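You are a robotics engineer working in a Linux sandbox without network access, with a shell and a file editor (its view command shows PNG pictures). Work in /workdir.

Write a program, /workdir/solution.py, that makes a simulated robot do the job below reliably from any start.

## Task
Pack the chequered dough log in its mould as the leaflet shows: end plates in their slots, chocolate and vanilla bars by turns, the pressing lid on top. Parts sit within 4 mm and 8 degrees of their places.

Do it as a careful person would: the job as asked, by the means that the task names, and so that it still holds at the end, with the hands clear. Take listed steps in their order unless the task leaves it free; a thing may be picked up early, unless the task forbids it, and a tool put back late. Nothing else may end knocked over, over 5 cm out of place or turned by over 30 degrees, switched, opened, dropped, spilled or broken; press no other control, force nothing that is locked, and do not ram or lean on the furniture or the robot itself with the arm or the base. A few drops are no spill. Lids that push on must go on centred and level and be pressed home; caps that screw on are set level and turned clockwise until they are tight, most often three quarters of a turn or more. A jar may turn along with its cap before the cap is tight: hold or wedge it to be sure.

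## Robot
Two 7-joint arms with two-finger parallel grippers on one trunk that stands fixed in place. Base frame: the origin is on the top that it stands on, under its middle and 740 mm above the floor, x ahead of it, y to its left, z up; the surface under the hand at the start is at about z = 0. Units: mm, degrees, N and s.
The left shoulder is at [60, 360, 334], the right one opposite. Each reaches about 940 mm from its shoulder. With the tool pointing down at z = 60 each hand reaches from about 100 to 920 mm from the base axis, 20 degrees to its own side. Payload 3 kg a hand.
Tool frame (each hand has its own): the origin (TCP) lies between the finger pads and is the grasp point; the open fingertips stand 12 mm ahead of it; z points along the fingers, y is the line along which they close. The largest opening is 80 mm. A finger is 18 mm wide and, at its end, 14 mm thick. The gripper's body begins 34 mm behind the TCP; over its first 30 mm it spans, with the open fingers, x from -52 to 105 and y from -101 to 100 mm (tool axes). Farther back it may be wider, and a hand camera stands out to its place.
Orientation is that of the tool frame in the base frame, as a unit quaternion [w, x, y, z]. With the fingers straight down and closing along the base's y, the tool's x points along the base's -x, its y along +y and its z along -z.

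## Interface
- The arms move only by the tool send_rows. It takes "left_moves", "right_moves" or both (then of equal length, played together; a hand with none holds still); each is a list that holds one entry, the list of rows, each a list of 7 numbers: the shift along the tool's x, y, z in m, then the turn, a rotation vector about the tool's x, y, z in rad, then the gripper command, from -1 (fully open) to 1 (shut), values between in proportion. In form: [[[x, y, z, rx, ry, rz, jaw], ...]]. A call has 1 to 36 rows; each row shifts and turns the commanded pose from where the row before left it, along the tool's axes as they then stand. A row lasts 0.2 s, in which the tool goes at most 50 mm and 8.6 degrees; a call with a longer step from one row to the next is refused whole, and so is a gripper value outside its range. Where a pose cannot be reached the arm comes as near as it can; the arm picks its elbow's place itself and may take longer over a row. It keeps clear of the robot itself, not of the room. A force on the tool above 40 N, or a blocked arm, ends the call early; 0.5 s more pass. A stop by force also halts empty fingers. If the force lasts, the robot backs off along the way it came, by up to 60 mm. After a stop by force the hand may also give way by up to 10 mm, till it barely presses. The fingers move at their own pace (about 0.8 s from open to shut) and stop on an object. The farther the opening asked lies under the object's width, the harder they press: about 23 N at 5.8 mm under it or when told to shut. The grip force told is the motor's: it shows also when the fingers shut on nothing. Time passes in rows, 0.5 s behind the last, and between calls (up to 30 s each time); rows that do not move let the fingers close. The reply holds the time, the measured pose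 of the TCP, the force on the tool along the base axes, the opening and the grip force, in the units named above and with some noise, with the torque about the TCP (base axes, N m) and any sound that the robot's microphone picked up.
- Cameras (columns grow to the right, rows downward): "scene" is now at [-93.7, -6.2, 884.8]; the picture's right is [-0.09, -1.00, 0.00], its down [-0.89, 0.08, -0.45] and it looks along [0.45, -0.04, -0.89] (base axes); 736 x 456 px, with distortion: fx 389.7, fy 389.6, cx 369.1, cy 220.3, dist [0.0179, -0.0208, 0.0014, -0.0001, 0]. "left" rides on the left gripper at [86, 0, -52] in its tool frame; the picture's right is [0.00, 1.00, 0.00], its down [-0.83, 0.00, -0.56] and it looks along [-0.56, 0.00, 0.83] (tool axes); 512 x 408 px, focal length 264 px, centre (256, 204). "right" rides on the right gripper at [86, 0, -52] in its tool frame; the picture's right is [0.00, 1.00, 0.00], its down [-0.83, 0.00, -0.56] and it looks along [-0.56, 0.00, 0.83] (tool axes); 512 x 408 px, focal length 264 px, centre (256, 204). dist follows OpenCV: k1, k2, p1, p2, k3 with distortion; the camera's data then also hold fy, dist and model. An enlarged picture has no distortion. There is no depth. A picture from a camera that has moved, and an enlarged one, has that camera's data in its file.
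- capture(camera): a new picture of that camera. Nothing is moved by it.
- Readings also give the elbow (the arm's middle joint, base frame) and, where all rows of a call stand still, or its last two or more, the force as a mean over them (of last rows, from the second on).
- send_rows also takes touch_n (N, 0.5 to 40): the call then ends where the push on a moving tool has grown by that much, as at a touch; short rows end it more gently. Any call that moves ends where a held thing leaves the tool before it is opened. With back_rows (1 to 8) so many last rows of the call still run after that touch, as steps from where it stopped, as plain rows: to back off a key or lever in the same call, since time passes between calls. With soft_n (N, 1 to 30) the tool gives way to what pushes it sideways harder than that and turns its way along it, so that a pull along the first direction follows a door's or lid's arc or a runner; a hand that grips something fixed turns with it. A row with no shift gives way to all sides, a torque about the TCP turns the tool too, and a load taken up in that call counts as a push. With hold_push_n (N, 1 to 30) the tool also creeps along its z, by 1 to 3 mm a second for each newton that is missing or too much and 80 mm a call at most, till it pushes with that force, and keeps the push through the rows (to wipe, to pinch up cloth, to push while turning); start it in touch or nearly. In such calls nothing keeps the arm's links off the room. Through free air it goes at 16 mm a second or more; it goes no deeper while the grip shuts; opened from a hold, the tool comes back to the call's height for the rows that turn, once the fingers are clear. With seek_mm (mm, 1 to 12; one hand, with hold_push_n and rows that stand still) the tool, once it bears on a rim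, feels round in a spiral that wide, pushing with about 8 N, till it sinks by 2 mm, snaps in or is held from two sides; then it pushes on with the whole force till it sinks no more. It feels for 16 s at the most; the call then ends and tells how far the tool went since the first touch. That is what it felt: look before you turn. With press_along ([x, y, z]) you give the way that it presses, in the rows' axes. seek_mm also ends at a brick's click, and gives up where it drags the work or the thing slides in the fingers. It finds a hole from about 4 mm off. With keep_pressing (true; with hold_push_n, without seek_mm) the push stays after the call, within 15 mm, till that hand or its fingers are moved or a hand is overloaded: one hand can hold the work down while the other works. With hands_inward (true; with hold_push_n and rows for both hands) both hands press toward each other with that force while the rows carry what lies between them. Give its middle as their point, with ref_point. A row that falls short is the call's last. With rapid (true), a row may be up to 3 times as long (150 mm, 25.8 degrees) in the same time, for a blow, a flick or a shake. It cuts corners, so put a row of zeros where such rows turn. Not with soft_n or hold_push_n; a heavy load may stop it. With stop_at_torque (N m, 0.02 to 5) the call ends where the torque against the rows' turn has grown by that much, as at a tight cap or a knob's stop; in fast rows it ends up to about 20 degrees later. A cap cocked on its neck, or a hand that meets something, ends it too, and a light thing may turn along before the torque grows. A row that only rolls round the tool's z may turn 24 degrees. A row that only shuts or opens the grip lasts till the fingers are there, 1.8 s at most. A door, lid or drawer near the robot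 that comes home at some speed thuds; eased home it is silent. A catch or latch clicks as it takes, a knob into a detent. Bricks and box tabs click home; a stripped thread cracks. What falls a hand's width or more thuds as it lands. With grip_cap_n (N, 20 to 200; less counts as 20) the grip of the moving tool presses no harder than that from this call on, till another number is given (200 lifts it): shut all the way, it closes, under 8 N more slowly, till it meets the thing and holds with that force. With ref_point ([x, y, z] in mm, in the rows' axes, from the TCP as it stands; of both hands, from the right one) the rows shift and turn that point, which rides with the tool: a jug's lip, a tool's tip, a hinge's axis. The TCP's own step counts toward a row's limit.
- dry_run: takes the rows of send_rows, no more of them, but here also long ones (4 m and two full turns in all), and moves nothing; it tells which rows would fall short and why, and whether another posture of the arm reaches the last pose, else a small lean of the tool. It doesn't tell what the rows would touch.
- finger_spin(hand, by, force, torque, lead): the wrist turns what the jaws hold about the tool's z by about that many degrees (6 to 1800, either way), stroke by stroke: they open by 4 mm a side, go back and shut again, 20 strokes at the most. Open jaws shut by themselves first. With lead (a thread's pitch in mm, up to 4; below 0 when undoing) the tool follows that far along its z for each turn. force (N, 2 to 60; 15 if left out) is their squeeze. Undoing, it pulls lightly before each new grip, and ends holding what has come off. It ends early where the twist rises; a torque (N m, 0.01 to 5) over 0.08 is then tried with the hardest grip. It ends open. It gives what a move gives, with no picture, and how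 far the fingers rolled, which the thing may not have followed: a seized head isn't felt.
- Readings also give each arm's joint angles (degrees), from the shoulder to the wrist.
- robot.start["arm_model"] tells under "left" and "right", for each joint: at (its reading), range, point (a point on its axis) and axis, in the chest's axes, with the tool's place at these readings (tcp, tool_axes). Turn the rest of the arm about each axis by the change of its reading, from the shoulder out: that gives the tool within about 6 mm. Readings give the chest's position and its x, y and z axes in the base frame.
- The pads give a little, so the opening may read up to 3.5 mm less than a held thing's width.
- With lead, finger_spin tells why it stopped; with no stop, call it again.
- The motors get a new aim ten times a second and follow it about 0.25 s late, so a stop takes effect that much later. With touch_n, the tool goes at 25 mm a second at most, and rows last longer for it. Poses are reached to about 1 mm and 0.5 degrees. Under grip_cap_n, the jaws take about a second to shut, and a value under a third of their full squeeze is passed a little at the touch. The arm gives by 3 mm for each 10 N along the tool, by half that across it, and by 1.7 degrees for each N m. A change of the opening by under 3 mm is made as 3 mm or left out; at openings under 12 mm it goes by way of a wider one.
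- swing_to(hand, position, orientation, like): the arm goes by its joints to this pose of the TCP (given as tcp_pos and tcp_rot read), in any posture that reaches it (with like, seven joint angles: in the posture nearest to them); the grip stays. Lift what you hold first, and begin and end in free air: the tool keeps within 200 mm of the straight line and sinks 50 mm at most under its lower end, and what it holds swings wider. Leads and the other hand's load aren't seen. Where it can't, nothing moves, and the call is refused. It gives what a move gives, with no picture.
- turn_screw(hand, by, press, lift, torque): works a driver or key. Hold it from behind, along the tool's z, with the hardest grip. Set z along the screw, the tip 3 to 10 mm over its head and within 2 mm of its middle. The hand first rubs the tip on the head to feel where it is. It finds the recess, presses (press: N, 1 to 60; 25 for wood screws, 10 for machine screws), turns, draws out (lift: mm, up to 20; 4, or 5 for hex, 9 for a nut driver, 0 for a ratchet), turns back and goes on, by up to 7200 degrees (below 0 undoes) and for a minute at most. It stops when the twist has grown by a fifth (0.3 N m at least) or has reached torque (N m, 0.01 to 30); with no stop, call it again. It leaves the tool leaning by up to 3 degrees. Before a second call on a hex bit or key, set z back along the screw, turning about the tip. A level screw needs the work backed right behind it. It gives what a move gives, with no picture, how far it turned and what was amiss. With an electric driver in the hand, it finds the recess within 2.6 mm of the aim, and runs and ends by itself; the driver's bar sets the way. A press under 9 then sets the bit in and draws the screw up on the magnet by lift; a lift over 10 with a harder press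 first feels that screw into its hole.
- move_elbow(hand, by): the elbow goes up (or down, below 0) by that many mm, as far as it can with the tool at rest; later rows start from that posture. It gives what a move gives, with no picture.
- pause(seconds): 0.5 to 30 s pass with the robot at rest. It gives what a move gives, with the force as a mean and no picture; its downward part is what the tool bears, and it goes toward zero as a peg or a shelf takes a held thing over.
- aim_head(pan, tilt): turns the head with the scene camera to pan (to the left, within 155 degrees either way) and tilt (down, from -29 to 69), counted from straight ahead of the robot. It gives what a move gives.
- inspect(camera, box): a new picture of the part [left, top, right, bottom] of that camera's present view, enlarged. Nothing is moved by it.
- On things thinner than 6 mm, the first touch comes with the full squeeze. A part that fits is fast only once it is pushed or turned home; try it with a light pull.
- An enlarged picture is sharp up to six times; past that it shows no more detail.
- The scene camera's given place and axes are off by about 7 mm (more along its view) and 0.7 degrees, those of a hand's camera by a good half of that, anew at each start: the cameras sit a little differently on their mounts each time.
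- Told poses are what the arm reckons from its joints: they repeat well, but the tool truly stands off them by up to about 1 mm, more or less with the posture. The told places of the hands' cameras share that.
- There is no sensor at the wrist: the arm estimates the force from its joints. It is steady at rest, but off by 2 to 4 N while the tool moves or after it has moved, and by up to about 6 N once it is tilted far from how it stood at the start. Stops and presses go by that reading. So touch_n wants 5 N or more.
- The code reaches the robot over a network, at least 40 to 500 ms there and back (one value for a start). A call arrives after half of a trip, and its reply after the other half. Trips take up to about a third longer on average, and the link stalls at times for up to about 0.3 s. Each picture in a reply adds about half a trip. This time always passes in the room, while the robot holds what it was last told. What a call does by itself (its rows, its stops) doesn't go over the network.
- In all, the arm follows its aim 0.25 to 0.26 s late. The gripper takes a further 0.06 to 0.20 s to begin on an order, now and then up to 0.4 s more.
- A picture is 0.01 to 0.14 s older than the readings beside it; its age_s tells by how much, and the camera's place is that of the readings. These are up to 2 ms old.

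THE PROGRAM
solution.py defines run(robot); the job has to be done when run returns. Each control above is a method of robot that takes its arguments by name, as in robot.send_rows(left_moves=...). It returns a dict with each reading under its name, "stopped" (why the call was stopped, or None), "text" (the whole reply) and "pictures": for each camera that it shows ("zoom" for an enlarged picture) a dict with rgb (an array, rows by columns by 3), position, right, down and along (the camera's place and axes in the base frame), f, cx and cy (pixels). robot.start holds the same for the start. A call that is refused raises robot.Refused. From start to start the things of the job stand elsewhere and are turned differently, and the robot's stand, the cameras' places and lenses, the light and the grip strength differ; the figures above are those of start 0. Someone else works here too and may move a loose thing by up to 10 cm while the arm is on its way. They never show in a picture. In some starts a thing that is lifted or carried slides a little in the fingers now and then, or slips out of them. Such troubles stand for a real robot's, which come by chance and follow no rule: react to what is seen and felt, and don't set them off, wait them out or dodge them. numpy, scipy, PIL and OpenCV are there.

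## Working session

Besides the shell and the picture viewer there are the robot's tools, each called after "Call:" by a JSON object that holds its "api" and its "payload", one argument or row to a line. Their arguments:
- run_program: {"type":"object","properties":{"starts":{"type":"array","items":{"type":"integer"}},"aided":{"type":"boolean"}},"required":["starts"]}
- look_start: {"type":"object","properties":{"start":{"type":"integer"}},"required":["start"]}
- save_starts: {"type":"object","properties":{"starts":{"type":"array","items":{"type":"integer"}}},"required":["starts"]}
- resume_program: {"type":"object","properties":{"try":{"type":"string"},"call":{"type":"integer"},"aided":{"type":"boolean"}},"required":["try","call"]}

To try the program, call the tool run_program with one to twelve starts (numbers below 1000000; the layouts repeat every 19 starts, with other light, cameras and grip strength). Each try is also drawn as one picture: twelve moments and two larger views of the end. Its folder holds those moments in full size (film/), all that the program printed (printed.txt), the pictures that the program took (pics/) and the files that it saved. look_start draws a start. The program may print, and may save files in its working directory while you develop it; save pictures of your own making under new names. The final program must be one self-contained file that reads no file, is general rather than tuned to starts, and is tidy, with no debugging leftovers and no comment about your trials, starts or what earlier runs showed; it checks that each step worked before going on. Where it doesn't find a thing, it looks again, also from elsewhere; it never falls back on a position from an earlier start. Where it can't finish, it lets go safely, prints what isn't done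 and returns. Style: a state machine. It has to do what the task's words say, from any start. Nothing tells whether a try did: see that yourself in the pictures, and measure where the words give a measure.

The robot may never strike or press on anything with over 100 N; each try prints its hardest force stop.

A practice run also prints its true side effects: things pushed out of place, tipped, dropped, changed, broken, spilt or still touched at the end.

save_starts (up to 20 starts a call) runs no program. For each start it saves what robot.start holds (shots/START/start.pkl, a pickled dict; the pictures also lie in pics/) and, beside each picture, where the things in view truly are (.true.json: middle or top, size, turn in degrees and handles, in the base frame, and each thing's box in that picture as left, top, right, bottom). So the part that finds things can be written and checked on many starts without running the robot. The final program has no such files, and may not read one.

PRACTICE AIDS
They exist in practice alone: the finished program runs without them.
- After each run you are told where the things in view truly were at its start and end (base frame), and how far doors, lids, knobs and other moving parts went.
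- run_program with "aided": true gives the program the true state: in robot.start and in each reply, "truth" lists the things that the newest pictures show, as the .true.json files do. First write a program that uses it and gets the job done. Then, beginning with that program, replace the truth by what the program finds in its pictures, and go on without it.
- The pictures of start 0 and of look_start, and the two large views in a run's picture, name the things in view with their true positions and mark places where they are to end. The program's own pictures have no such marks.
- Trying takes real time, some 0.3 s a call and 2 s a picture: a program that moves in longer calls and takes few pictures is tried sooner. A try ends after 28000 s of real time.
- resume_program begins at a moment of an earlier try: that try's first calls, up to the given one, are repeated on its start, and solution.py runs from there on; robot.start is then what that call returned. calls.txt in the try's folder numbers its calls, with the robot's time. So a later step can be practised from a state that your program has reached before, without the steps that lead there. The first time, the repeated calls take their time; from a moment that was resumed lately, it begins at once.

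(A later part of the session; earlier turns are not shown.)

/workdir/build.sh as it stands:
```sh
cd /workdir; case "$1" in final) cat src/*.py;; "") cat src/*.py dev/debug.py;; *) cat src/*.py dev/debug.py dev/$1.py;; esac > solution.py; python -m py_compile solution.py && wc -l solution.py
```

```bash
cd /workdir && cat src/f_plan.py
```

```text
# ---------------------------------------------------------------- planning

class Hold:
    """A way to hold a kind of part by its two faces.

    height: of the TCP over its middle; thickness: between the fingers; shut: the opening that holds it; pitches: by
    which the tool may lean; offset: of the TCP toward the side that it leans to; yaw: of the tool on the part.
    """

    def __init__(self, height, thickness, shut, pitches, offset=0.0, yaw=0):
        self.height, self.thickness, self.shut, self.pitches, self.offset = height, thickness, shut, pitches, offset
        self.loose, self.yaw = thickness + 10, yaw

    def reach(self, pitch):
        return self.offset

    def grip(self, twin, pitch):
        """The tool's pose in the part's frame."""
        upright = TWINS[twin] @ flat(0, 0, self.height + abs(pitch) / 20, self.yaw) @ DOWNWARD
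        return upright @ frame((-np.sign(pitch) * self.reach(pitch), 0, 0), turn(Y, pitch))


class EdgeHold(Hold):
    """A way to hold a plate across its width; with no offset, the fingertips reach to the middle of its thickness."""

    def __init__(self, height, pitches, offset):
        super().__init__(height, 65, 0, pitches, offset, 90)

    def reach(self, pitch):
        return self.offset + np.abs(turn(Y, pitch)[0]) @ (10.5, 0, 12)


BAR_HOLD = Hold(13.5, 18, 17.45, (0, -10, 10, -20, 20, -30, 30))     # any tighter would dent the dough
HOLDS = {CHOCOLATE: [BAR_HOLD], VANILLA: [BAR_HOLD],
         LID: [Hold(9, 18, 0, (0, -15, 15, -30, 30)), Hold(10, 60, 0, (0, -15, 15, -30, 30), yaw=90)],
         PLATE: [Hold(33, 5, 0, (0, -10, 10)), Hold(31, 5, 0, (-30, 30, -45, 45, -60, 60, -75, 75), 18),
                 EdgeHold(32, (-30, 30, -45, 45), -5)]}
PINCHES = [EdgeHold(height, (-90, 90, -75, 75, -105, 105, -60, 60), -0.6)     # for a plate that lies on its face
           for height in (-4, 12, 28)]
CARRY = PLATE_TOP + 20                   # how high a carried part's underside goes
CHECK = 200.0                            # how high the TCP is for a look into the mould
NEAR, FAR = 45.0, 190.0                  # how far behind its grasp the hand looks at a part
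LONGEST_DROP = 14.0
AWKWARD = 45.0                           # the cost of a plan from which a nudge first may pay


def backed(tool, by, aside=0.0):
    return tool @ frame((0, aside, -by))


def overlook(spot, tool):
    """The upright pose with the tool's yaw from which its camera looks down on a spot."""
    return flat(*spot[:2, 3], CHECK, angle_about(Z, Y, tool[:3, 1])) @ DOWNWARD @ frame((-30, 0, 0))


def lean_of(tool):
    """By how much a tool points otherwise than straight down."""
    return np.degrees(np.arccos(np.clip(-tool[2, 2], -1, 1)))


def posture_costs(q, margin):
    """What postures cost for being twisted and for the small margin that they keep on a way."""
    return np.where(margin > 3, 2 * np.maximum(15 - margin, 0) + np.abs(q[:, [0, 2, 4]]).sum(1) / 40, np.inf)


class Plan:
    """How an arm takes a part to a seat.

    grip: the tool's pose in the part's frame; play: how much wider than the part the jaws come, and aside: how far off
    centre; sense: which way round the tool turns on the way; posture: the arm's at first; cost: how awkward it all is.
    """

    def __init__(self, arm, part, hold, grip, play, aside):
        self.arm, self.part, self.hold, self.grip, self.aside = arm, part, hold, grip, aside
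        self.opening = hold.thickness + play
        self.seat = self.sense = self.posture = self.cost = self.manner = None

    @property
    def grasp(self):
        return backed(self.part.pose @ self.grip, 0, self.aside)

    @property
    def load(self):
        """The bulk of the hand with the part in it."""
        return hand_shape(self.hold.thickness).bulk + self.part.shape.bulk.at(inverse(self.grip))

    def level(self, tool, height):
        """The tool's pose at the level where its load's underside is at a height."""
        return raised(tool, height - self.load.at(tool).corners[:, 2].min())

    def aloft(self, tool):
        """The tool's pose at carrying height, unless it is higher already."""
        return max(tool, self.level(tool, CARRY), key=lambda T: T[2, 3])

    def way_in(self):
        return [backed(self.grasp, FAR, 40), backed(self.grasp, NEAR), self.grasp]

    def way_up(self):
        free = raised(self.grasp, 20)
        return [free, self.level(free, max(CARRY, self.part.bulk.corners[:, 2].min() + 30))]

    def way_over(self, start):
        """From a pose at carrying height to the same height over the seat."""
        end, middle = self.level(self.seat @ self.grip, CARRY), 150 * self.sense
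        yaw = (angle_about(Z, start[:3, 1], end[:3, 1]) - middle + 180) % 360 - 180 + middle
        rest = turn_vector(start[:3, :3].T @ turn(Z, -yaw) @ end[:3, :3])
        way = [frame(start[:3, 3] + s * (end - start)[:3, 3], turn(Z, s * yaw) @ start[:3, :3] @ turn_by(s * rest))
               for s in (0.25, 0.5, 0.75)]
        return [*map(self.aloft, way), end]

    def pick_gap(self, obstacles):
        """How clear the open hand stays of other things on its way in and up."""
        return hand_shape(self.opening).bulk.at(*glide(self.way_in() + self.way_up(), 25)).gap(obstacles, 8)

    def drop(self, obstacles):
        """How far over the seat the part has to be let go for the hand to be clear."""
        hand = (hand_shape(self.hold.thickness).bulk + hand_shape(self.hold.loose).bulk).at(self.seat @ self.grip)
        drop = 1.0
        while drop <= LONGEST_DROP and (lack := 1.4 - hand.at(frame((0, 0, drop))).gap(obstacles, 5)) > 0.05:
            drop += max(lack, 0.5)
        return drop

    def way_on(self, start, drop):
        """From carrying height to the seat and up again."""
        way, release = self.way_over(start), raised(self.seat @ self.grip, drop)
        return way + [release, way[-1], overlook(self.seat, release)]

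    def way_ahead(self, obstacles):
        """All that follows the first look at the part."""
        way_up = self.way_up()
        return self.way_in()[1:] + way_up + self.way_on(way_up[-1], self.drop(obstacles))

    def route(self, seat, obstacles):
        """Chooses the seat's twin, the sense and the posture; gives what they cost, infinite if none will do."""
        way_up, tall, best = self.way_up(), obstacles.tall(), (np.inf, None, None, None)
        first, margin, q = self.arm.through(self.way_in(), way_up, tall)
        seats = [twin for twin in seat @ TWINS if lean_of(twin @ self.grip) < 95]
        for self.seat, self.sense in itertools.product(seats, SIGNS) if (margin > 3).any() else ():
            drop = self.drop(obstacles)
            way = way_up[-1:] + self.way_on(way_up[-1], drop)
            if drop > LONGEST_DROP or self.load.at(*glide(way[:5], 40, 15)).gap(obstacles, 8) < 8:
                continue
            least = np.minimum(margin, self.arm.follow(q, way, tall)[0])
            costs = posture_costs(first, least) + drop / 2 + apart(way[0], way[1])[1] / 15
            best = min(best, (costs.min(), self.seat, self.sense, first[costs.argmin()]), key=lambda option: option[0])
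        cost, self.seat, self.sense, self.posture = best
        return cost


def clearest_pick(arm, part, hold, grip, obstacles):
    """Of the ways to come at a part for this grip, the plainest that keeps the hand clear; and its cost."""
    best = np.inf, None
    for play, aside, toll in (10, 0, 0), (5, 0, 6), (14, -4, 8), (14, 4, 8):
        if toll < best[0]:
            plan = Plan(arm, part, hold, grip, play, aside)
            gap = plan.pick_gap(obstacles)
            if gap > 1.5:
                best = min(best, (toll + 3 * (8 - gap), plan), key=lambda option: option[0])
    return best


def manner_of(part, *details):
    """A name for a way of getting at a part where it lies, to count how often that was tried."""
    return *np.round(part.pose[:2, 3] / 40), *details


def best_plan(bench, arms, parts, seat, holds=None):
    """The cheapest plan that takes one of the parts to a seat, or None; what was tried before costs more."""
    def options():
        for arm, part, twin in itertools.product(arms, parts, range(len(TWINS))):
            stretch = abs(np.linalg.norm((part.pose[:3, 3] - arm.shoulder)[:2]) - 430)
            for hold in holds or HOLDS[part.shape]:
                for pitch in hold.pitches:
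                    grip, manner = hold.grip(twin, pitch), manner_of(part, arm, hold, twin, pitch)
                    if (lean := lean_of(part.pose @ grip)) < 70:
                        lean = max(min(map(lean_of, seat @ TWINS @ grip)), lean - 20)
                        yield lean / 2 + stretch / 40 + 15 * bench.tried[manner], manner, arm, part, hold, grip

    best, least = None, np.inf
    for toll, manner, arm, part, hold, grip in sorted(options(), key=lambda option: option[0]):
        if toll + 12 > least:
            break
        obstacles = bench.bulk(part)
        cost, plan = clearest_pick(arm, part, hold, grip, obstacles)
        if toll + cost + 12 < least:
            plan.cost = toll + cost + plan.route(seat, obstacles)
            if plan.cost < least:
                best, least, plan.manner = plan, plan.cost, manner
    return best


class Push:
    """How an arm shoves a part along one of its own axes, with the fingers shut.

    heading, length: of the shove; yaw, lean: of the tool against it; rise: of the fingertips over the part's middle.
    """

    opening = shut = 0.0
    least_gap = 2.5

    def __init__(self, part, heading, length, yaw, lean, rise):
        self.part, self.heading, self.length, self.yaw, self.lean, self.rise = part, heading, length, yaw, lean, rise
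        self.arm = self.posture = self.cost = self.manner = None

    def track(self):
        """The part's poses on its way, as seen from above."""
        return [self.part.pose, frame(self.length * levelled(self.part.pose)[:3, :3] @ self.heading) @ self.part.pose]

    def stroke(self, obstacles=None):
        """The tool's poses from the start of the shove to its end, and backed off from there."""
        pose, hand = self.track()[0], hand_shape(0).bulk
        body, way = self.part.shape.bulk.at(pose), levelled(pose)[:3, :3] @ self.heading
        side = carry(body.poses[0], -self.heading * body.halves[0])
        attitude = frame(R=turn_by(self.lean) @ turn(Z, self.yaw)) @ backed(DOWNWARD, 12)
        start = flat(*(side - 22 * way), angle_about(Z, X, way)) @ attitude
        start = raised(start, side[2] + self.rise - hand.at(start).corners[:, 2].min())
        travel = self.length + hand.at(start).gap(body)
        return [frame(way * by) @ start for by in (0, travel, travel - 6)]

    def way_in(self):
        start = self.stroke()[0]
        return [backed(start, FAR), raised(start, 70), start]

    def way_ahead(self, obstacles):
        stroke = self.stroke(obstacles)
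        clear = raised(stroke[-1], 30)
        return [self.way_in()[1], *stroke, clear, backed(clear, 140)]

    def pick_gap(self, obstacles):
        """How clear the hand stays of other things, and of the part while it comes down."""
        hand, way_in = hand_shape(self.opening).bulk, self.way_in()
        way = way_in[:1] + self.way_ahead(obstacles)
        return min(hand.at(*glide(way, 15)).gap(obstacles, 8), hand.at(*glide(way_in, 15)).gap(self.part.bulk, 8))


class LanePush(Push):
    """How an arm shoves a bar in the mould over to its seat, with the back of a finger, from between the posts."""

    least_gap = 1.0

    def __init__(self, part, seat, yaw):
        self.part, self.seat = part, seat
        super().__init__(part, -np.sign(self.off) * Y, abs(self.off) + 1, yaw, 0 * X, BAR_SIDE / 4)

    @property
    def off(self):
        return carry(inverse(self.seat), self.part.pose[:3, 3])[1]

    def track(self):
        start = self.seat @ frame(self.off * Y)
        return [start, start @ frame(self.length * self.heading)]


class Drag(Push):
    """How an arm draws a bar out of a tight corner by one end, while the other end trails.

    swing: by which the bar first turns about its trailing end; length: by which it then goes along itself.
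    """

    HOLD = Hold(11.5, BAR_SIDE, BAR_HOLD.shut, (0, -15, 15, -30, 30, -45, 45))
    opening, shut = HOLD.loose, HOLD.shut

    def __init__(self, part, heading, length, swing, yaw, lean):
        super().__init__(part, heading, length, yaw, lean, 35.0)
        self.swing, (roll, pitch) = swing, lean
        self.grip = frame(46 * heading + abs(roll) / 4 * Z, turn(X, roll)) @ self.HOLD.grip(yaw // 180, pitch)

    def track(self):
        heel = frame(carry(self.part.pose, -BAR_LENGTH / 2 * self.heading))
        poses = [heel @ flat(0, 0, 0, yaw) @ inverse(heel) @ self.part.pose for yaw in np.linspace(0, self.swing, 4)]
        return poses + [frame(self.length * levelled(poses[-1])[:3, :3] @ self.heading) @ poses[-1]]

    def stroke(self, obstacles):
        """The tool's poses from the grasp to the release, and backed off from there."""
        *poses, end = self.track()
        release = raised(come_to_rest(self.part.shape, at_height(end, 25), obstacles) @ self.grip, 3)
        lifted = [raised(T, self.rise) for T in (*poses @ self.grip, release)]
        return [self.way_in()[-1], *lifted, release, backed(release, 25)]

    def way_in(self):
        near = backed(self.part.pose @ self.grip, NEAR)
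        return [raised(near, 120), near, self.part.pose @ self.grip]


def best_manner(bench, arms, part, manners):
    """Of the ways to give a part one nudge, each with its toll, the cheapest that an arm can follow; or None."""
    best, least, obstacles = None, np.inf, bench.bulk(part)
    for toll, nudge in manners:
        if toll + 6 < least and (gap := nudge.pick_gap(obstacles)) > nudge.least_gap:
            for arm in arms:
                manner = manner_of(part, arm, nudge.yaw, str(nudge.lean))
                first, margin, _ = arm.through(nudge.way_in(), nudge.way_ahead(obstacles)[2:], obstacles.tall())
                costs = posture_costs(first, margin) + toll + 2 * max(5 - gap, 0) + 15 * bench.tried[manner]
                if costs.min(initial=np.inf) < least:
                    best, least = nudge, costs.min()
                    nudge.arm, nudge.posture, nudge.cost, nudge.manner = arm, first[costs.argmin()], least, manner
    return best


def pushes(part, heading, length):
    half = part.shape.bulk.halves[0, 2]
    leans = [0 * X] + [sign * by * axis for by in (12, 25, 42) for axis in (X, Y) for sign in SIGNS]
    for lean, rise, yaw in itertools.product(leans, (5 - half, half - 4.5), (0, -90, 90)):
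        yield np.abs(lean).max() / 2 + (rise + half) / 3, Push(part, heading, length, yaw, lean, rise)


def drags(part, heading, length, swing):
    for roll, pitch, yaw in itertools.product((0, -15, 15), Drag.HOLD.pitches, (0, 180)):
        yield abs(roll) / 2 + abs(pitch) / 4, Drag(part, heading, length, swing, yaw, (roll, pitch))


def slide(part, track, obstacles, lift):
    """Where a part comes to lie after a track; None if something that it cannot climb by lift is in its way."""
    pose = part.pose
    for ahead in glide(track, 10):
        pose = frame((*ahead[:2, 3], pose[2, 3]), turn(Z, yaw_of(ahead) - yaw_of(pose)) @ pose[:3, :3])
        if part.shape.bulk.at(raised(pose, lift)).gap(obstacles) < 0:
            return None
        pose = come_to_rest(part.shape, raised(pose, lift - 3), obstacles)
    return pose


def nudges(bench, arms, part):
    """For each push and drag that a part has room for: how cramped it would then lie, where, and the ways to do it."""
    obstacles, hold, kinds = bench.bulk(part), HOLDS[part.shape][0], []
    if part.shape is not PLATE:
        kinds += [(pushes, 3, choice) for choice in itertools.product((X, -X, Y, -Y), (40, 70, 100, 170, 250))]
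    if hold is BAR_HOLD:
        kinds += [(drags, 13, choice) for choice in itertools.product((X, -X), (0, 50, 100), (0, -30, 30, -55, 55))]
    for manners, lift, choice in kinds:
        end = slide(part, next(manners(part, *choice))[1].track(), obstacles, lift)
        if end is not None and max(apart(end, part.pose)) > 20:
            gap = max(hand_shape(hold.loose).bulk.at(end @ hold.grip(twin, 0)).gap(obstacles, 8) for twin in (0, 1))
            near = min(np.linalg.norm((end[:3, 3] - arm.shoulder)[:2]) for arm in arms)
            cramped = 3 * (8 - gap) + max(280 - near, 0) / 3 + apart(end, bench.mould.pose)[0] / 30
            yield cramped + tilt_of(end) / 2 + sum(apart(end, part.pose)) / 15, end, part, manners(part, *choice)


def best_nudge(bench, arms, parts, seat, least=np.inf):
    """The nudge after which one of the parts is easiest to take to a seat, or else lies most in the open; or None."""
    best, weighed, options = None, 0, [option for part in parts for option in nudges(bench, arms, part)]
    for cramped, end, part, manners in sorted(options, key=lambda option: option[0]):
        nudge = best_manner(bench, arms, part, manners) if weighed < 5 else None
        if nudge:
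            start, part.pose = part.pose, end
            plan = best_plan(bench, arms, [part], seat)
            part.pose, weighed = start, weighed + (1 if plan else 0.5)
            cost = (nudge.cost + cramped) / 3 + (plan.cost if plan else 200)
            if cost < least:
                best, least = nudge, cost
    return best


def lane_push(bench, arms, part, place):
    """The shove that takes a bar which lies in the right layer over to its place, or None."""
    seat = at_height(bench.mould.pose @ place.pose, place.pose[2, 3])
    off = carry(inverse(seat), part.pose[:3, 3])
    if part.shape in (PLATE, LID) or abs(off[2]) > 4 or abs(off[1]) < 2:
        return None
    return best_manner(bench, arms, part, [(0, LanePush(part, seat, yaw)) for yaw in (-90, 90)])
```

```bash
cd /workdir && cat src/g_job.py
```

```text
# ---------------------------------------------------------------- the job

class Job:
    """The state machine: each state is a method that does one step, checks it and gives the next state."""

    MOST_SETBACKS, MOST_ATTEMPTS = 40, 24     # in all, and for one place

    def __init__(self, robot):
        self.robot, self.bench = robot, Bench()
        self.arms, self.scene = [Arm(robot, 'right'), Arm(robot, 'left')], Camera(robot, 'scene')
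        self.place = self.plan = None
        self.trail = []        # the tool's way since it shut on a part
        self.doubt = False     # whether something may have changed in the mould
        self.unfound = 0       # how many parts a whole search has failed to find

    def run(self):
        state, setbacks = self.get_bearings, 0
        while state:
            try:
                state = state()
            except Exception as trouble:     # whatever went wrong, the hand must not be left in the midst of it
                print(f'setback in {state.__name__}: {trouble}')
                setbacks += 1
                if state == self.finish:
                    break
                state = self.recover if setbacks < self.MOST_SETBACKS else self.finish
        left = [place.name for place in self.bench.open_places()]
        print('not done: ' + ', '.join(left) if left else 'the log is packed')

    # ---- getting about and looking

    def park(self, but=None):
        for arm in self.arms:
            if arm is not but:
                arm.swing(Arm.PARK, self.bench.bulk())

    def stand(self, arm, *way):
        """Swings an arm to the first pose of a way, in a posture from which it can follow the rest."""
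        q, obstacles = arm.joints.postures(way[0]), self.bench.bulk()
        margin = arm.follow(q, list(way), obstacles.tall())[0]
        if not (margin > 3).any() or hand_shape(80).bulk.at(*glide(way[:1] + way)).gap(obstacles) < 15:
            raise Setback(f'the {arm.name} arm cannot get there')
        self.park(but=arm)
        arm.swing(q[np.argmin(posture_costs(q, margin))], obstacles)

    def scene_view(self):
        self.park()
        self.robot.aim_head(pan=0.0, tilt=62.0)
        pose = Camera.pose_in(self.robot.capture(camera='scene')['pictures']['scene'])
        return self.scene.look(pose, block(*Bench.AREA.T, (0, 100)), tiles=2)

    def lookouts(self):
        """Views of the bench from one standpoint after another, each with what is known to be in its way."""
        yield self.scene_view(), [Thing(UPPER_ARM, frame(arm.shoulder)) for arm in self.arms]
        for (x, y, yaw), arm in itertools.product(((360, 200, 90), (400, 380, -90), (380, 100, 0)), self.arms):
            side = np.sign(arm.shoulder[1])
            with contextlib.suppress(Setback):
                self.stand(arm, flat(x, side * y, 330, side * yaw) @ DOWNWARD)
                yield arm.look(carry(arm.pose, block((-500, 100), (-400, 400), (330, 331))), tiles=2), [arm.hand]

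    def look_round(self, arm, spot, yaw, points):
        """Three views of some points, from a hand that turns over a spot."""
        way = [flat(*spot[:2], height, yaw + by) @ DOWNWARD for height, by in ((220, -80), (160, 0), (170, 80))]
        self.stand(arm, *way)
        views = []
        for pose in way:
            arm.move(pose, step=35)
            views.append(arm.look(points))
        return views

    def examine(self, shape, spot):
        """Seeks a fallen part about a spot, with whichever hand can turn over it."""
        arms = sorted(self.arms, key=lambda arm: -spot[1] * arm.shoulder[1])
        for shift, yaw, arm in itertools.product((0 * X, 60 * X, -60 * X), (0, 90, -90, 180), arms):
            with contextlib.suppress(Setback):
                views = self.look_round(arm, spot + shift, yaw, block(*around(spot, 90).T, (0, 100)))
                part = seek_tumbled(shape, views, around(spot, 70), self.bench.things())
                self.bench.loose += [part] if part else []
                return

    def calibrate(self, arm):
        """Finds the mould and the correction of an arm's camera from three sides of the mould."""
        mould = self.bench.mould
        views = self.look_round(arm, mould.pose[:3, 3], 0, mould.bulk.corners)
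        if correct_camera(mould, views, fixed=False) < 0.7:
            raise Setback(f'the {arm.name} camera does not show the mould where it was')

    def see_part(self, view):
        """Fits the part that is to be picked anew; gives by how many mm or degrees it is off from before."""
        part, before = self.plan.part, self.plan.part.pose
        if settle(part, [view], self.bench.things(part) + [self.plan.arm.hand]) < SURE:
            part.pose = before
            self.bench.take(part)
            return np.inf
        return max(apart(before, part.pose))

    def see_held(self, view):
        """Finds how the part sits in the fingers."""
        plan = self.plan
        plan.part.pose = plan.arm.pose @ inverse(plan.grip)
        if settle_held(plan.part, view, plan.arm.hand) < (SURE if plan.arm.holds else 0.8):
            raise Setback(f'the {plan.part.shape.name} has slipped')
        plan.grip = inverse(plan.part.pose) @ plan.arm.pose

    def see_mould(self, views, cover):
        """Fits the mould anew; gives the motion from where it was thought to be."""
        mould = self.bench.mould
        known, others = mould.pose, self.bench.things(mould) + cover
        mould.pose = flat(*known[:2, 3], 0, yaw_of(known))
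        if fit(mould, views, others, (3, 3, 0.7, 0.01, 0.01, 1), (3, 2, 1.2, 0.8)) < SURE:
            found = seek(MOULD, views[0], around(known[:3, 3], 120), cover)
            if not found:
                mould.pose = known
                raise Setback('the mould is not where it was')
            mould.pose = nearest_twin(found[0].pose, known)
        return mould.pose @ inverse(known)

    # ---- the states

    def get_bearings(self):
        """Finds the mould and the leaflet, corrects the cameras on the mould, and takes stock."""
        bench = self.bench
        for view, cover in self.lookouts():
            found = seek(MOULD, view, np.array([[200, -400], [560, 400]]), cover)
            behind = np.array([[380, -500], [720, 500]])
            bench.fixtures += seek(LEAFLET, view, behind, found + cover, bench.missing(LEAFLET))
            if found:
                break
        else:
            return self.finish
        bench.mould = Thing(MOULD, nearest_twin(found[0].pose, flat(0, 0, 0, 90)))
        for arm in self.arms:
            self.calibrate(arm)
        if view.camera is self.scene:
            correct_camera(bench.mould, [view], fixed=True)
        for leaflet in bench.all_of(LEAFLET):
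            settle(leaflet, [view], [bench.mould])
        bench.take_stock(view, cover)
        return self.search if bench.missing(BOARD) else self.choose

    def search(self):
        """Looks from one place after another till the boards and all parts that are still to be packed are known."""
        bench, searched = self.bench, collections.defaultdict(list)
        for count, (view, cover) in enumerate(self.lookouts()):
            bench.take_stock(view, cover)
            for shape in [shape for shape in [PLATE] + [VANILLA, CHOCOLATE] * (count > 1) if bench.missing(shape) > 0]:
                searched[shape].append(bench.patch_of(shape, view, cover, searched[shape]))
                self.examine(shape, searched[shape][-1])
            if not bench.shortfall() and not bench.missing(BOARD):
                break
        self.unfound = bench.shortfall()
        self.doubt = self.unfound > 0 and self.plan is not None
        return self.choose

    def choose(self):
        """Ticks off a part that sits in its place, or plans how to get one there."""
        bench = self.bench
        if not bench.open_places():
            return self.finish
        self.place = place = bench.open_places()[0]
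        self.unfound = min(self.unfound, bench.shortfall())
        if self.doubt or bench.shortfall() > self.unfound:
            return self.revisit if self.doubt else self.search
        strays = [part for part in bench.all_of(place.shape) if bench.in_mould(part)]
        if strays and bench.fits(place, strays[0]):
            bench.loose.remove(strays[0])
            place.sits = inverse(bench.mould.pose) @ strays[0].pose
            return self.choose
        bench.tried[place] += 1
        if bench.tried[place] > self.MOST_ATTEMPTS:
            return self.finish
        parts, seat = strays or bench.all_of(place.shape), bench.aim(place)
        plan = (strays and lane_push(bench, self.arms, strays[0], place)) or best_plan(bench, self.arms, parts, seat)
        if place.shape is PLATE:
            plan = plan or best_plan(bench, self.arms, parts, bench.ledge(place), PINCHES)
        elif not plan or bench.tried[place] % 5 == 0:
            plan = best_nudge(bench, self.arms, parts, seat) or plan
        elif plan.cost > AWKWARD:
            plan = best_nudge(bench, self.arms, parts, seat, plan.cost) or plan
        if not plan:
            return self.revisit if strays and self.plan else self.search
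        self.plan = plan
        bench.tried[plan.manner] += 1
        return self.approach

    def approach(self):
        """Brings the hand over the part, and looks at that and its neighbours."""
        bench, plan = self.bench, self.plan
        arm, part = plan.arm, plan.part
        self.park(but=arm)
        arm.swing(plan.posture, bench.bulk())
        arm.ready_jaws(plan.opening)
        area = around(part.pose[:3, 3], 130)
        view = arm.look(block(*area.T, (0, 60)))
        off = self.see_part(view)
        bench.take_stock(view, [arm.hand], area)
        self.doubt = bench.in_mould(part) and (isinstance(plan, Push) or part not in bench.loose)
        if off > 20 or part not in bench.loose:
            return self.choose
        self.vet_plan()
        return self.close_in if plan.opening else self.nudge

    def close_in(self):
        """Lines the hand up on the part by sight, from near."""
        plan = self.plan
        for _ in range(3):
            plan.arm.move(plan.way_in()[1], step=30)
            off = self.see_part(plan.arm.look(plan.part.bulk.grown(15).corners))
            if off > 25:
                raise Setback(f'the {plan.part.shape.name} is no longer where it was')
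            self.vet_plan()
            if off < 3:
                break
        return self.nudge if isinstance(plan, Push) else self.grasp

    def vet_plan(self):
        plan, obstacles = self.plan, self.bench.bulk(self.plan.part)
        if plan.pick_gap(obstacles) < 0.5 or not plan.arm.can_follow(plan.way_ahead(obstacles)):
            raise Setback(f'the {plan.arm.name} hand has no room at the {plan.part.shape.name}')

    def nudge(self):
        """Shoves or drags the part to where it is better placed, and looks where it has got to."""
        bench, plan = self.bench, self.plan
        arm, part = plan.arm, plan.part
        near, start, *way, back, clear, far = plan.way_ahead(bench.bulk(part))
        arm.move(near, between(near, start, 0.5))
        arm.ease(start)
        arm.set_jaws(plan.shut)
        stopped = arm.try_move(*way, touch_n=7) or ''
        if 'left the tool' in stopped and arm.holds:     # the bar has only rolled in the fingers
            arm.try_move(*way, touch_n=7)
        arm.set_jaws(plan.opening)
        short = frame((*(arm.pose - way[-1])[:2, 3], 0))
        part.pose, part.seen_from = short @ plan.track()[-1], np.inf
        arm.move(*arm.commanded @ inverse(way[-1]) @ [back, clear], step=12)
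        arm.try_move(short @ far)
        area = around(part.pose[:3, 3], 130)
        bench.take_stock(arm.look(block(*area.T, (0, 60))), [arm.hand], area)
        return self.choose

    def grasp(self):
        """Takes the part and lifts it."""
        bench, plan = self.bench, self.plan
        arm, part = plan.arm, plan.part
        arm.move(backed(plan.grasp, 24))
        arm.ease(plan.grasp)
        plan.grip = inverse(part.pose) @ backed(arm.pose, 0, -plan.aside)
        way_up = plan.way_up()
        self.trail = [plan.grasp, *way_up]
        bench.take(part)
        arm.set_jaws(plan.hold.shut)
        arm.move(way_up[0], step=8)
        arm.move(way_up[1], step=20)
        self.see_held(arm.look(part.shape.bulk.grown(15).at(arm.pose @ inverse(plan.grip)).corners))
        return self.bring

    def bring(self):
        """Carries the part to just over the mould, and lines it up there by sight."""
        plan = self.plan
        arm, part = plan.arm, plan.part
        self.trail += plan.way_over(arm.commanded)
        arm.move(*self.trail[3:], step=22)
        height = 6 + (RIM if part.shape is PLATE else PLATE_TOP)
        for _ in range(3):
            arm.move(plan.level(plan.seat @ plan.grip, height), step=12)
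            part.pose = arm.pose @ inverse(plan.grip)
            view = arm.look(bulk_of([part, self.bench.mould]).corners)
            self.see_held(view)
            plan.seat = self.see_mould([view], [part, arm.hand]) @ plan.seat
            if max(apart(arm.pose, at_height(plan.seat @ plan.grip, arm.pose[2, 3]))) < 2.5:
                return self.lower
        raise Setback(f'the {part.shape.name} does not keep still in the fingers')

    def lower(self):
        """Lowers the part to its seat and lets go."""
        bench, plan = self.bench, self.plan
        arm, drop = plan.arm, plan.drop(bench.bulk())
        if drop > LONGEST_DROP:
            raise Setback(f'the {plan.part.shape.name} has slid too far in the fingers')
        release = raised(plan.seat @ plan.grip, drop)
        off_wall = frame(-0.06 * self.place.pose[1, 3] * bench.mould.pose[:3, 1])
        arm.move(at_height(off_wall @ release, arm.commanded[2, 3]))
        arm.ease(raised(off_wall @ release, 13))
        arm.move(raised(release, 12))
        arm.ease(release)
        self.doubt = plan.hold not in PINCHES
        self.let_go(arm)
        bench.loose += [] if self.doubt else [Thing(PLATE, plan.seat, tumbled=True)]
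        return self.check if self.doubt else self.choose

    def let_go(self, arm):
        arm.set_jaws(self.plan.hold.loose)
        self.trail = []
        arm.move(raised(arm.commanded, 25), step=10)
        arm.move(at_height(arm.commanded, max(arm.pose[2, 3], PLATE_TOP + 50)))

    def revisit(self):
        """Brings a hand over the mould for another look into it."""
        mould = self.bench.mould.pose
        self.stand(self.plan.arm, *[overlook(mould @ frame((0, aside, 0)), mould @ TWINS[1]) for aside in (0, 60, -60)])
        return self.check

    def check(self):
        """Looks into the mould from two sides, for the part that is in turn."""
        bench, arm = self.bench, self.plan.arm
        lane, views = self.place.pose[1, 3], []
        for aside in (lane, 60 if lane < 1 else -60):
            arm.try_move(overlook(bench.mould.pose @ frame((0, aside, 0)), arm.commanded))
            views.append(arm.look(bench.mould.bulk.corners))
        self.see_mould(views, [Thing(self.place.shape, bench.aim(self.place))])
        bench.review_mould(views)
        self.doubt = False
        return self.choose

    def recover(self):
        """Puts back what is still held, and gets the hand clear for a new look."""
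        if self.plan:
            arm = self.plan.arm
            self.doubt |= np.linalg.norm((arm.pose - self.bench.mould.pose)[:2, 3]) < 130 and bool(self.trail)
            back = backed(arm.pose, 25)
            arm.try_move(back, at_height(back, max(arm.pose[2, 3] + 25, CHECK)), step=12)
        if self.trail:
            self.put_back()
        return self.choose if all(arm.camera.corrected for arm in self.arms) else self.get_bearings

    def put_back(self):
        """Goes back the way that the part came and opens there; a little higher if the part may have fallen."""
        plan, (start, *way) = self.plan, self.trail
        arm = plan.arm
        reached = np.argmin([np.linalg.norm((pose - arm.pose)[:2, 3]) + apart(pose, arm.pose)[1] for pose in way[1:]])
        arm.move(*map(plan.aloft, way[reached + 1:0:-1]), step=22)
        arm.try_move(raised(start, 25), touch_n=7)
        if arm.holds:
            arm.try_move(raised(start, 1), touch_n=7)
        self.let_go(arm)

    def finish(self):
        """Sets down what is still held, where it came from or else right below, and takes both hands away."""
        if self.trail:
            try:
                self.put_back()
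            except Setback:
                self.plan.arm.try_move(self.plan.level(self.plan.arm.pose, 0), touch_n=7)
                self.let_go(self.plan.arm)
        self.park()


def run(robot):
    Job(robot).run()
```

```bash
cd /workdir && cat dev/lane.py && cat src/d_bench.py && sh build.sh lane
```

```text
# practice harness: sets side and middle bars down off their lanes on purpose, to practise the shove
_lower, HS = Job.lower, {'done': set(), 'rng': np.random.default_rng(int(time.time()))}
def lower(self):
    p = self.place
    if p.shape in HUES and p.pose[1, 3] < 1 and p not in HS['done']:
        HS['done'].add(p); by = HS['rng'].uniform(3, 7)
        self.plan.seat = frame(by * self.bench.mould.pose[:3, 1]) @ self.plan.seat
        log('   HARNESS off by', round(by, 1))
    return _lower(self)
Job.lower = lower
wrap(Bench, 'review_mould', lambda r, b, v: log('   SEEN', b.open_places()[0].name, [six(inverse(b.open_places()[0].pose) @ inverse(b.mould.pose) @ nearest_twin(p.pose, b.mould.pose @ b.open_places()[0].pose)) for p in b.loose if b.in_mould(p)]))


# ---------------------------------------------------------------- the bench

class Setback(Exception):
    """A step didn't work out."""


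class Place:
    """Where a part belongs and, once it is packed, where it was seen to sit; both in the mould's frame."""

    def __init__(self, name, shape, pose):
        self.name, self.shape, self.pose, self.sits = name, shape, pose, None


def leaflet_order():
    """The places in the leaflet's order: end plates, three layers of three bars by turns, the lid."""
    plates = [Place(f'end plate {k + 1}', PLATE, flat(side * SLOT, 0, FLOOR + PLATE_HEIGHT / 2, 90))
              for k, side in enumerate((1, -1))]
    bars = [Place(f'bar {k % 3 + 1} of layer {k // 3 + 1}', (CHOCOLATE, VANILLA)[k % 2],
                  flat(0, (k % 3 - 1) * LANE, FLOOR + (k // 3 + 0.5) * BAR_SIDE)) for k in range(9)]
    return plates + bars + [Place('pressing lid', LID, flat(0, 0, FLOOR + 3 * BAR_SIDE + LID_HEIGHT / 2))]


def around(point, reach):
    """The area within reach of a point, as low and high x and y."""
    return np.asarray(point)[:2] + np.outer(SIGNS, np.broadcast_to(reach, 2))


class Bench:
    """What is known to stand on the table."""

    AREA = np.array([[120, -680], [650, 680]])
    # where the wall and other people's things begin, as reckoned from the mould
    BEYOND = Boxes.spanning(((350, 900), (-1200, 1200), (0, 1200)),
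                            *[((-300, 400), sorted((side * near, side * 1200)), (0, top))
                              for side in SIGNS for near, top in ((540, 70), (650, 280))])

    def __init__(self):
        self.mould, self.fixtures, self.loose, self.places = None, [], [], leaflet_order()
        self.tried = collections.Counter()     # how often each place, and each manner of getting at a part, was tried

    def open_places(self):
        return [place for place in self.places if place.sits is None]

    def things(self, but=None):
        packed = [Thing(place.shape, self.mould.pose @ place.sits) for place in self.places if place.sits is not None]
        return [thing for thing in [self.mould, *self.fixtures, *self.loose, *packed] if thing not in (but, None)]

    def all_of(self, shape):
        return [thing for thing in self.fixtures + self.loose if thing.shape is shape]

    def bulk(self, but=None):
        beyond = self.BEYOND.at(frame(self.mould.pose[:3, 3])) if self.mould else Boxes()
        return bulk_of(self.things(but)) + TABLE + beyond

    def missing(self, shape):
        wanted = {LEAFLET: 1, BOARD: 2}.get(shape) or sum(place.shape is shape for place in self.open_places())
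        return wanted - len(self.all_of(shape))

    def shortfall(self):
        return len(self.open_places()) - len(self.loose)

    def in_mould(self, part):
        return part.bulk.gap(Boxes.spanning(((-SLOT, SLOT), (-WALL, WALL), (FLOOR, 200))).at(self.mould.pose)) < 0

    def take(self, part):
        """Notes that a part is gone from where it lay; an end plate leaves its stand behind."""
        self.loose.remove(part)
        self.fixtures += [] if self.in_mould(part) else stands_of(part)

    def take_stock(self, view, cover, area=AREA):
        """Brings the things that a view shows up to date, and seeks the missing ones in it."""
        for board in self.all_of(BOARD):
            known = board.pose
            if fit(board, [view], self.things(board) + cover, (3, 3, 0.01, 0.01, 0.01, 0.5), (7, 4, 2.5, 1.5)) < 0.5:
                board.pose = known
        beside_mould = around(self.mould.pose[:3, 3], (120, 400))
        self.fixtures += seek(BOARD, view, beside_mould, self.things() + cover, self.missing(BOARD))
        for part in list(self.loose):
            self.review(part, view, self.things(part) + cover)
        untouched = not self.tried     # a plate that turns up later may stand on any edge, and has to be examined
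        for shape in [PLATE] * untouched + [VANILLA, CHOCOLATE, LID]:
            self.loose += seek(shape, view, area, self.things() + cover, self.missing(shape))

    def patch_of(self, shape, view, cover, searched):
        """The spot not yet searched where most of a shape's colour shows that no known thing accounts for."""
        spots = grid(self.AREA, 6, [25])
        spots = spots[np.abs(spots[:, 1] - self.mould.pose[1, 3]) < 520]
        for spot in searched:
            spots = spots[np.linalg.norm(spots - spot, axis=1) > 60]
        known = [thing for thing in self.things() + cover if thing.shape not in (MOULD, BOARD)]
        return spots[view.glow(shape, spots, known, 4).argmax()]

    def review(self, part, view, others):
        """Keeps the best pose known of a loose part, or forgets a part that is plainly gone."""
        distance, seen = apart(view.pose, part.pose)[0], Thing(part.shape, part.pose, part.tumbled)
        if not view.shows(part.bulk.corners).all() or not stands_free(part, view, others, 100):
            return
        if distance > 0.7 * part.seen_from and support(part, [view], others) > SURE:
            return
        if sighting(seen, view, others) > 0:
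            if distance < 1.5 * part.seen_from or max(apart(seen.pose, part.pose)) > 12:
                part.pose, part.seen_from = seen.pose, distance
        elif view.likeness(part.shape, part.pose[None], 5)[0] < 0.6:
            self.take(part)

    def review_mould(self, views):
        """Finds the part that is next in turn, if it sits in its place or lies elsewhere in the mould or on it."""
        place = self.open_places()[0]
        self.loose = [part for part in self.loose if not self.in_mould(part)]
        best, others = Thing(place.shape, self.aim(place)), self.things()
        shifts = itertools.product((0, -1.5, 1.5), (0, 3, -3) if place.shape in HUES else (0,), (0,))
        share = best_fit(best, views, others, [(best.pose @ frame(by), (0.7, 2, 0.5, 0.5, 0.5, 2)) for by in shifts])
        if place.shape in HUES:     # deep in the mould, the hue tells more than the edges
            share = max(share, 0.7) * self.has_hue(best, views)
        for stray in self.misplaced(place, views, others) if place.shape is not PLATE else ():
            if share > 0.8:
                break
            again = best_fit(stray, views, others, [(stray.pose, FREE)])
            elsewhere = share < 0.65 or apart(stray.pose, best.pose)[0] > 5
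            if elsewhere and again > share + 0.1 and (place.shape not in HUES or self.has_hue(stray, views)):
                best, share = stray, again
        self.loose += [best] * int(share > 0.65)

    def misplaced(self, place, views, others):
        """How a part may lie that has missed its place: caught on an edge over it, or anywhere in or on the mould."""
        for height, roll in itertools.product((6, 13), (-12, 12)):
            yield Thing(place.shape, raised(self.aim(place), height) @ frame(R=turn(X, roll)))
        for view, level in itertools.product(views, FLOOR + BAR_SIDE * np.arange(5)):
            yield from seek(place.shape, view, around(self.mould.pose[:3, 3], 100), others, level=level)

    def has_hue(self, bar, views):
        """Whether views of the mould show a bar's own hue where its top would be."""
        top = carry(bar.pose, grid(around((0, 0), (50, 4.5)), 4, [BAR_SIDE / 2 + 0.3]))
        posts = carry(self.mould.pose, [(a * x, b * 37, RIM) for a in SIGNS for b in SIGNS for x in range(30, 55, 4)])
        return np.linalg.norm(hue(views, top, self.things()) - hue(views, posts, []) - HUES[bar.shape]) < 0.125

    def ledge(self, place):
        """Where a plate can be laid across the posts beside its empty slot, to be taken anew."""
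        return self.mould.pose @ frame((0.8 * place.pose[0, 3], 0, RIM + 2.5), turn(X, 90.0))

    def aim(self, place):
        """The pose to give a part at its place: a bar shares what its neighbour has left of the layer's width."""
        pose, k = place.pose.copy(), self.places.index(place)
        if place.shape in (CHOCOLATE, VANILLA) and pose[1, 3] > -1:
            edge = Thing(place.shape, self.places[k - 1].sits).bulk.corners[:, 1].max()
            pose[1, 3] = edge + BAR_SIDE / 2 + 0.3 if pose[1, 3] < 1 else min((edge + WALL) / 2, WALL - BAR_SIDE / 2)
        return self.mould.pose @ pose

    def fits(self, place, part):
        """Whether a part was seen from near to sit in a place, and a bar to leave room for the rest of its layer."""
        distance, angle = apart(nearest_twin(self.mould.pose @ place.pose, part.pose), part.pose)
        crowds = place.shape in HUES and (inverse(self.mould.pose) @ part.pose - place.pose)[1, 3] > 2.5
        return distance < 3.2 and angle < 5 and part.seen_from < 350 and not crowds
1960 solution.py
```

Call:
{"api": "run_program", "payload": {
  "starts": [1007,1011,1003,1002],
  "aided": true
}}

```text
start 1007: the program ran to its end; ended at 872 s after 573 calls; force stops 0; side effects: none; picture: runs/045_start1007/film.png
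truly, at the start (base frame, mm): chocolate dough bar middle [262.0, 254.0, 19.0], turned -74.0 degrees; vanilla dough bar middle [292.0, -94.0, 19.0], turned -18.0 degrees; chocolate dough bar middle [319.0, 328.0, 19.0], turned -94.0 degrees; vanilla dough bar middle [274.0, -172.0, 19.0], turned -4.0 degrees; chocolate dough bar middle [372.0, 232.0, 19.0], turned -180.0 degrees; vanilla dough bar middle [271.0, -226.0, 19.0], turned -4.0 degrees; chocolate dough bar middle [419.0, 321.0, 19.0], turned -94.0 degrees; vanilla dough bar middle [259.0, -312.0, 19.0], turned 88.0 degrees; chocolate dough bar middle [488.0, 198.0, 18.0], turned 99.0 degrees; end plate middle [379.0, -261.0, 51.0], turned -94.0 degrees; end plate middle [439.0, -265.0, 51.0], turned -94.0 degrees; pressing lid middle [418.0, -175.0, 28.0], turned 167.0 degrees; leaflet middle [656.0, 74.0, 133.0], turned -91.0 degrees; mould parts board middle [342.0, -203.0, 12.0], turned -94.0 degrees; dough bar board middle [369.0, 324.0, 5.0], turned -94.0 degrees; log mould middle [370.0, 50.0, 43.0], turned -90.0 degrees
truly, at the end (base frame, mm): chocolate dough bar middle [371.0, 49.0, 47.0], turned -90.0 degrees; chocolate dough bar middle [351.0, 49.0, 65.0], turned -90.0 degrees; vanilla dough bar middle [351.0, 49.0, 47.0], turned -90.0 degrees; chocolate dough bar middle [351.0, 51.0, 29.0], turned 90.0 degrees; end plate middle [371.0, -14.0, 61.0], turned 0.0 degrees; end plate middle [371.0, 115.0, 61.0], turned -179.0 degrees; pressing lid middle [370.0, 50.0, 92.0], turned 90.0 degrees
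setback in approach: the left hand has no room at the vanilla bar
setback in close_in: the vanilla bar is no longer where it was
the log is packed

start 1011: the program ran to its end; ended at 923 s after 614 calls; force stops 0; side effects: none; picture: runs/045_start1011/film.png
truly, at the start (base frame, mm): chocolate dough bar middle [223.0, 182.0, 18.0], turned 91.0 degrees; vanilla dough bar middle [253.0, -107.0, 19.0], turned 172.0 degrees; chocolate dough bar middle [285.0, 294.0, 19.0], turned -121.0 degrees; vanilla dough bar middle [281.0, -175.0, 19.0], turned 6.0 degrees; chocolate dough bar middle [350.0, 306.0, 19.0], turned -89.0 degrees; vanilla dough bar middle [286.0, -229.0, 19.0], turned 6.0 degrees; chocolate dough bar middle [392.0, 227.0, 19.0], turned 94.0 degrees; vanilla dough bar middle [228.0, -329.0, 17.0], turned -138.0 degrees; chocolate dough bar middle [485.0, 327.0, 18.0], turned -131.0 degrees; end plate middle [398.0, -246.0, 51.0], turned -84.0 degrees; end plate middle [458.0, -240.0, 51.0], turned -84.0 degrees; pressing lid middle [416.0, -134.0, 28.0], turned 6.0 degrees; leaflet middle [646.0, 25.0, 133.0], turned -92.0 degrees; log mould middle [370.0, 50.0, 43.0], turned -90.0 degrees; mould parts board middle [353.0, -195.0, 12.0], turned -84.0 degrees; dough bar board middle [350.0, 306.0, 5.0], turned -89.0 degrees
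truly, at the end (base frame, mm): chocolate dough bar middle [351.0, 50.0, 65.0], turned -90.0 degrees; vanilla dough bar middle [351.0, 50.0, 47.0], turned -90.0 degrees; chocolate dough bar middle [352.0, 49.0, 29.0], turned 90.0 degrees; chocolate dough bar middle [389.0, 50.0, 29.0], turned 90.0 degrees; end plate middle [370.0, -15.0, 61.0], turned 180.0 degrees; end plate middle [370.0, 115.0, 61.0], turned 0.0 degrees; pressing lid middle [370.0, 50.0, 92.0], turned 90.0 degrees
setback in lower: stopped in row 1 (right hand): the force on the tool changed by as much as was asked; the commanded pose now lies on the row's line, as far along as the tool got
setback in recover: stopped in row 13 (right hand): the held thing left the tool; the commanded pose is now the measured one
setback in lower: stopped in row 3 (right hand): the held thing left the tool; the commanded pose is now the measured one
the log is packed

start 1003: the program ran to its end; ended at 1032 s after 645 calls; force stops 0; side effects: none; picture: runs/045_start1003/film.png
truly, at the start (base frame, mm): chocolate dough bar middle [191.0, 244.0, 18.0], turned 74.0 degrees; vanilla dough bar middle [184.0, -35.0, 9.0], turned 4.0 degrees; chocolate dough bar middle [243.0, 401.0, 19.0], turned -55.0 degrees; vanilla dough bar middle [252.0, -137.0, 19.0], turned 1.0 degrees; chocolate dough bar middle [295.0, 288.0, 19.0], turned 150.0 degrees; vanilla dough bar middle [264.0, -191.0, 19.0], turned -169.0 degrees; chocolate dough bar middle [373.0, 434.0, 19.0], turned 73.0 degrees; vanilla dough bar middle [189.0, -255.0, 18.0], turned 22.0 degrees; chocolate dough bar middle [419.0, 281.0, 19.0], turned -102.0 degrees; end plate middle [364.0, -216.0, 51.0], turned -89.0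 degrees; end plate middle [424.0, -215.0, 51.0], turned -89.0 degrees; pressing lid middle [394.0, -67.0, 28.0], turned 25.0 degrees; leaflet middle [580.0, 85.0, 133.0], turned -90.0 degrees; dough bar board middle [308.0, 369.0, 5.0], turned -86.0 degrees; log mould middle [320.0, 100.0, 43.0], turned -90.0 degrees; mould parts board middle [323.0, -162.0, 12.0], turned -89.0 degrees
truly, at the end (base frame, mm): chocolate dough bar middle [301.0, 101.0, 65.0], turned 90.0 degrees; chocolate dough bar middle [339.0, 101.0, 29.0], turned 90.0 degrees; chocolate dough bar middle [301.0, 101.0, 29.0], turned 90.0 degrees; vanilla dough bar middle [302.0, 102.0, 47.0], turned -90.0 degrees; chocolate dough bar middle [320.0, 100.0, 47.0], turned -91.0 degrees; end plate middle [321.0, 35.0, 61.0], turned 0.0 degrees; end plate middle [319.0, 165.0, 61.0], turned 0.0 degrees; pressing lid middle [319.0, 101.0, 92.0], turned 90.0 degrees
setback in close_in: the left hand has no room at the chocolate bar
the log is packed

start 1002: the program ran to its end; ended at 978 s after 605 calls; force stops 0; side effects: none; picture: runs/045_start1002/film.png
truly, at the start (base frame, mm): chocolate dough bar middle [256.0, 284.0, 19.0], turned -123.0 degrees; vanilla dough bar middle [238.0, -219.0, 19.0], turned 156.0 degrees; chocolate dough bar middle [312.0, 197.0, 19.0], turned -96.0 degrees; vanilla dough bar middle [290.0, -283.0, 19.0], turned 0.0 degrees; chocolate dough bar middle [361.0, 192.0, 19.0], turned -96.0 degrees; vanilla dough bar middle [298.0, -339.0, 19.0], turned 176.0 degrees; chocolate dough bar middle [411.0, 186.0, 19.0], turned -96.0 degrees; vanilla dough bar middle [255.0, -426.0, 18.0], turned -103.0 degrees; chocolate dough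 bar middle [501.0, 233.0, 18.0], turned -142.0 degrees; end plate middle [400.0, -365.0, 51.0], turned -90.0 degrees; end plate middle [460.0, -365.0, 51.0], turned -90.0 degrees; pressing lid middle [446.0, -226.0, 28.0], turned 9.0 degrees; mould parts board middle [360.0, -310.0, 12.0], turned -90.0 degrees; leaflet middle [636.0, -65.0, 133.0], turned -88.0 degrees; log mould middle [370.0, -50.0, 43.0], turned -90.0 degrees; dough bar board middle [361.0, 192.0, 5.0], turned -96.0 degrees
truly, at the end (base frame, mm): chocolate dough bar middle [351.0, -49.0, 65.0], turned -90.0 degrees; chocolate dough bar middle [352.0, -51.0, 29.0], turned -90.0 degrees; vanilla dough bar middle [351.0, -51.0, 47.0], turned -90.0 degrees; chocolate dough bar middle [389.0, -50.0, 65.0], turned 90.0 degrees; end plate middle [371.0, -114.0, 61.0], turned 0.0 degrees; end plate middle [371.0, 15.0, 61.0], turned -180.0 degrees; pressing lid middle [369.0, -50.0, 92.0], turned 90.0 degrees
the log is packed
```

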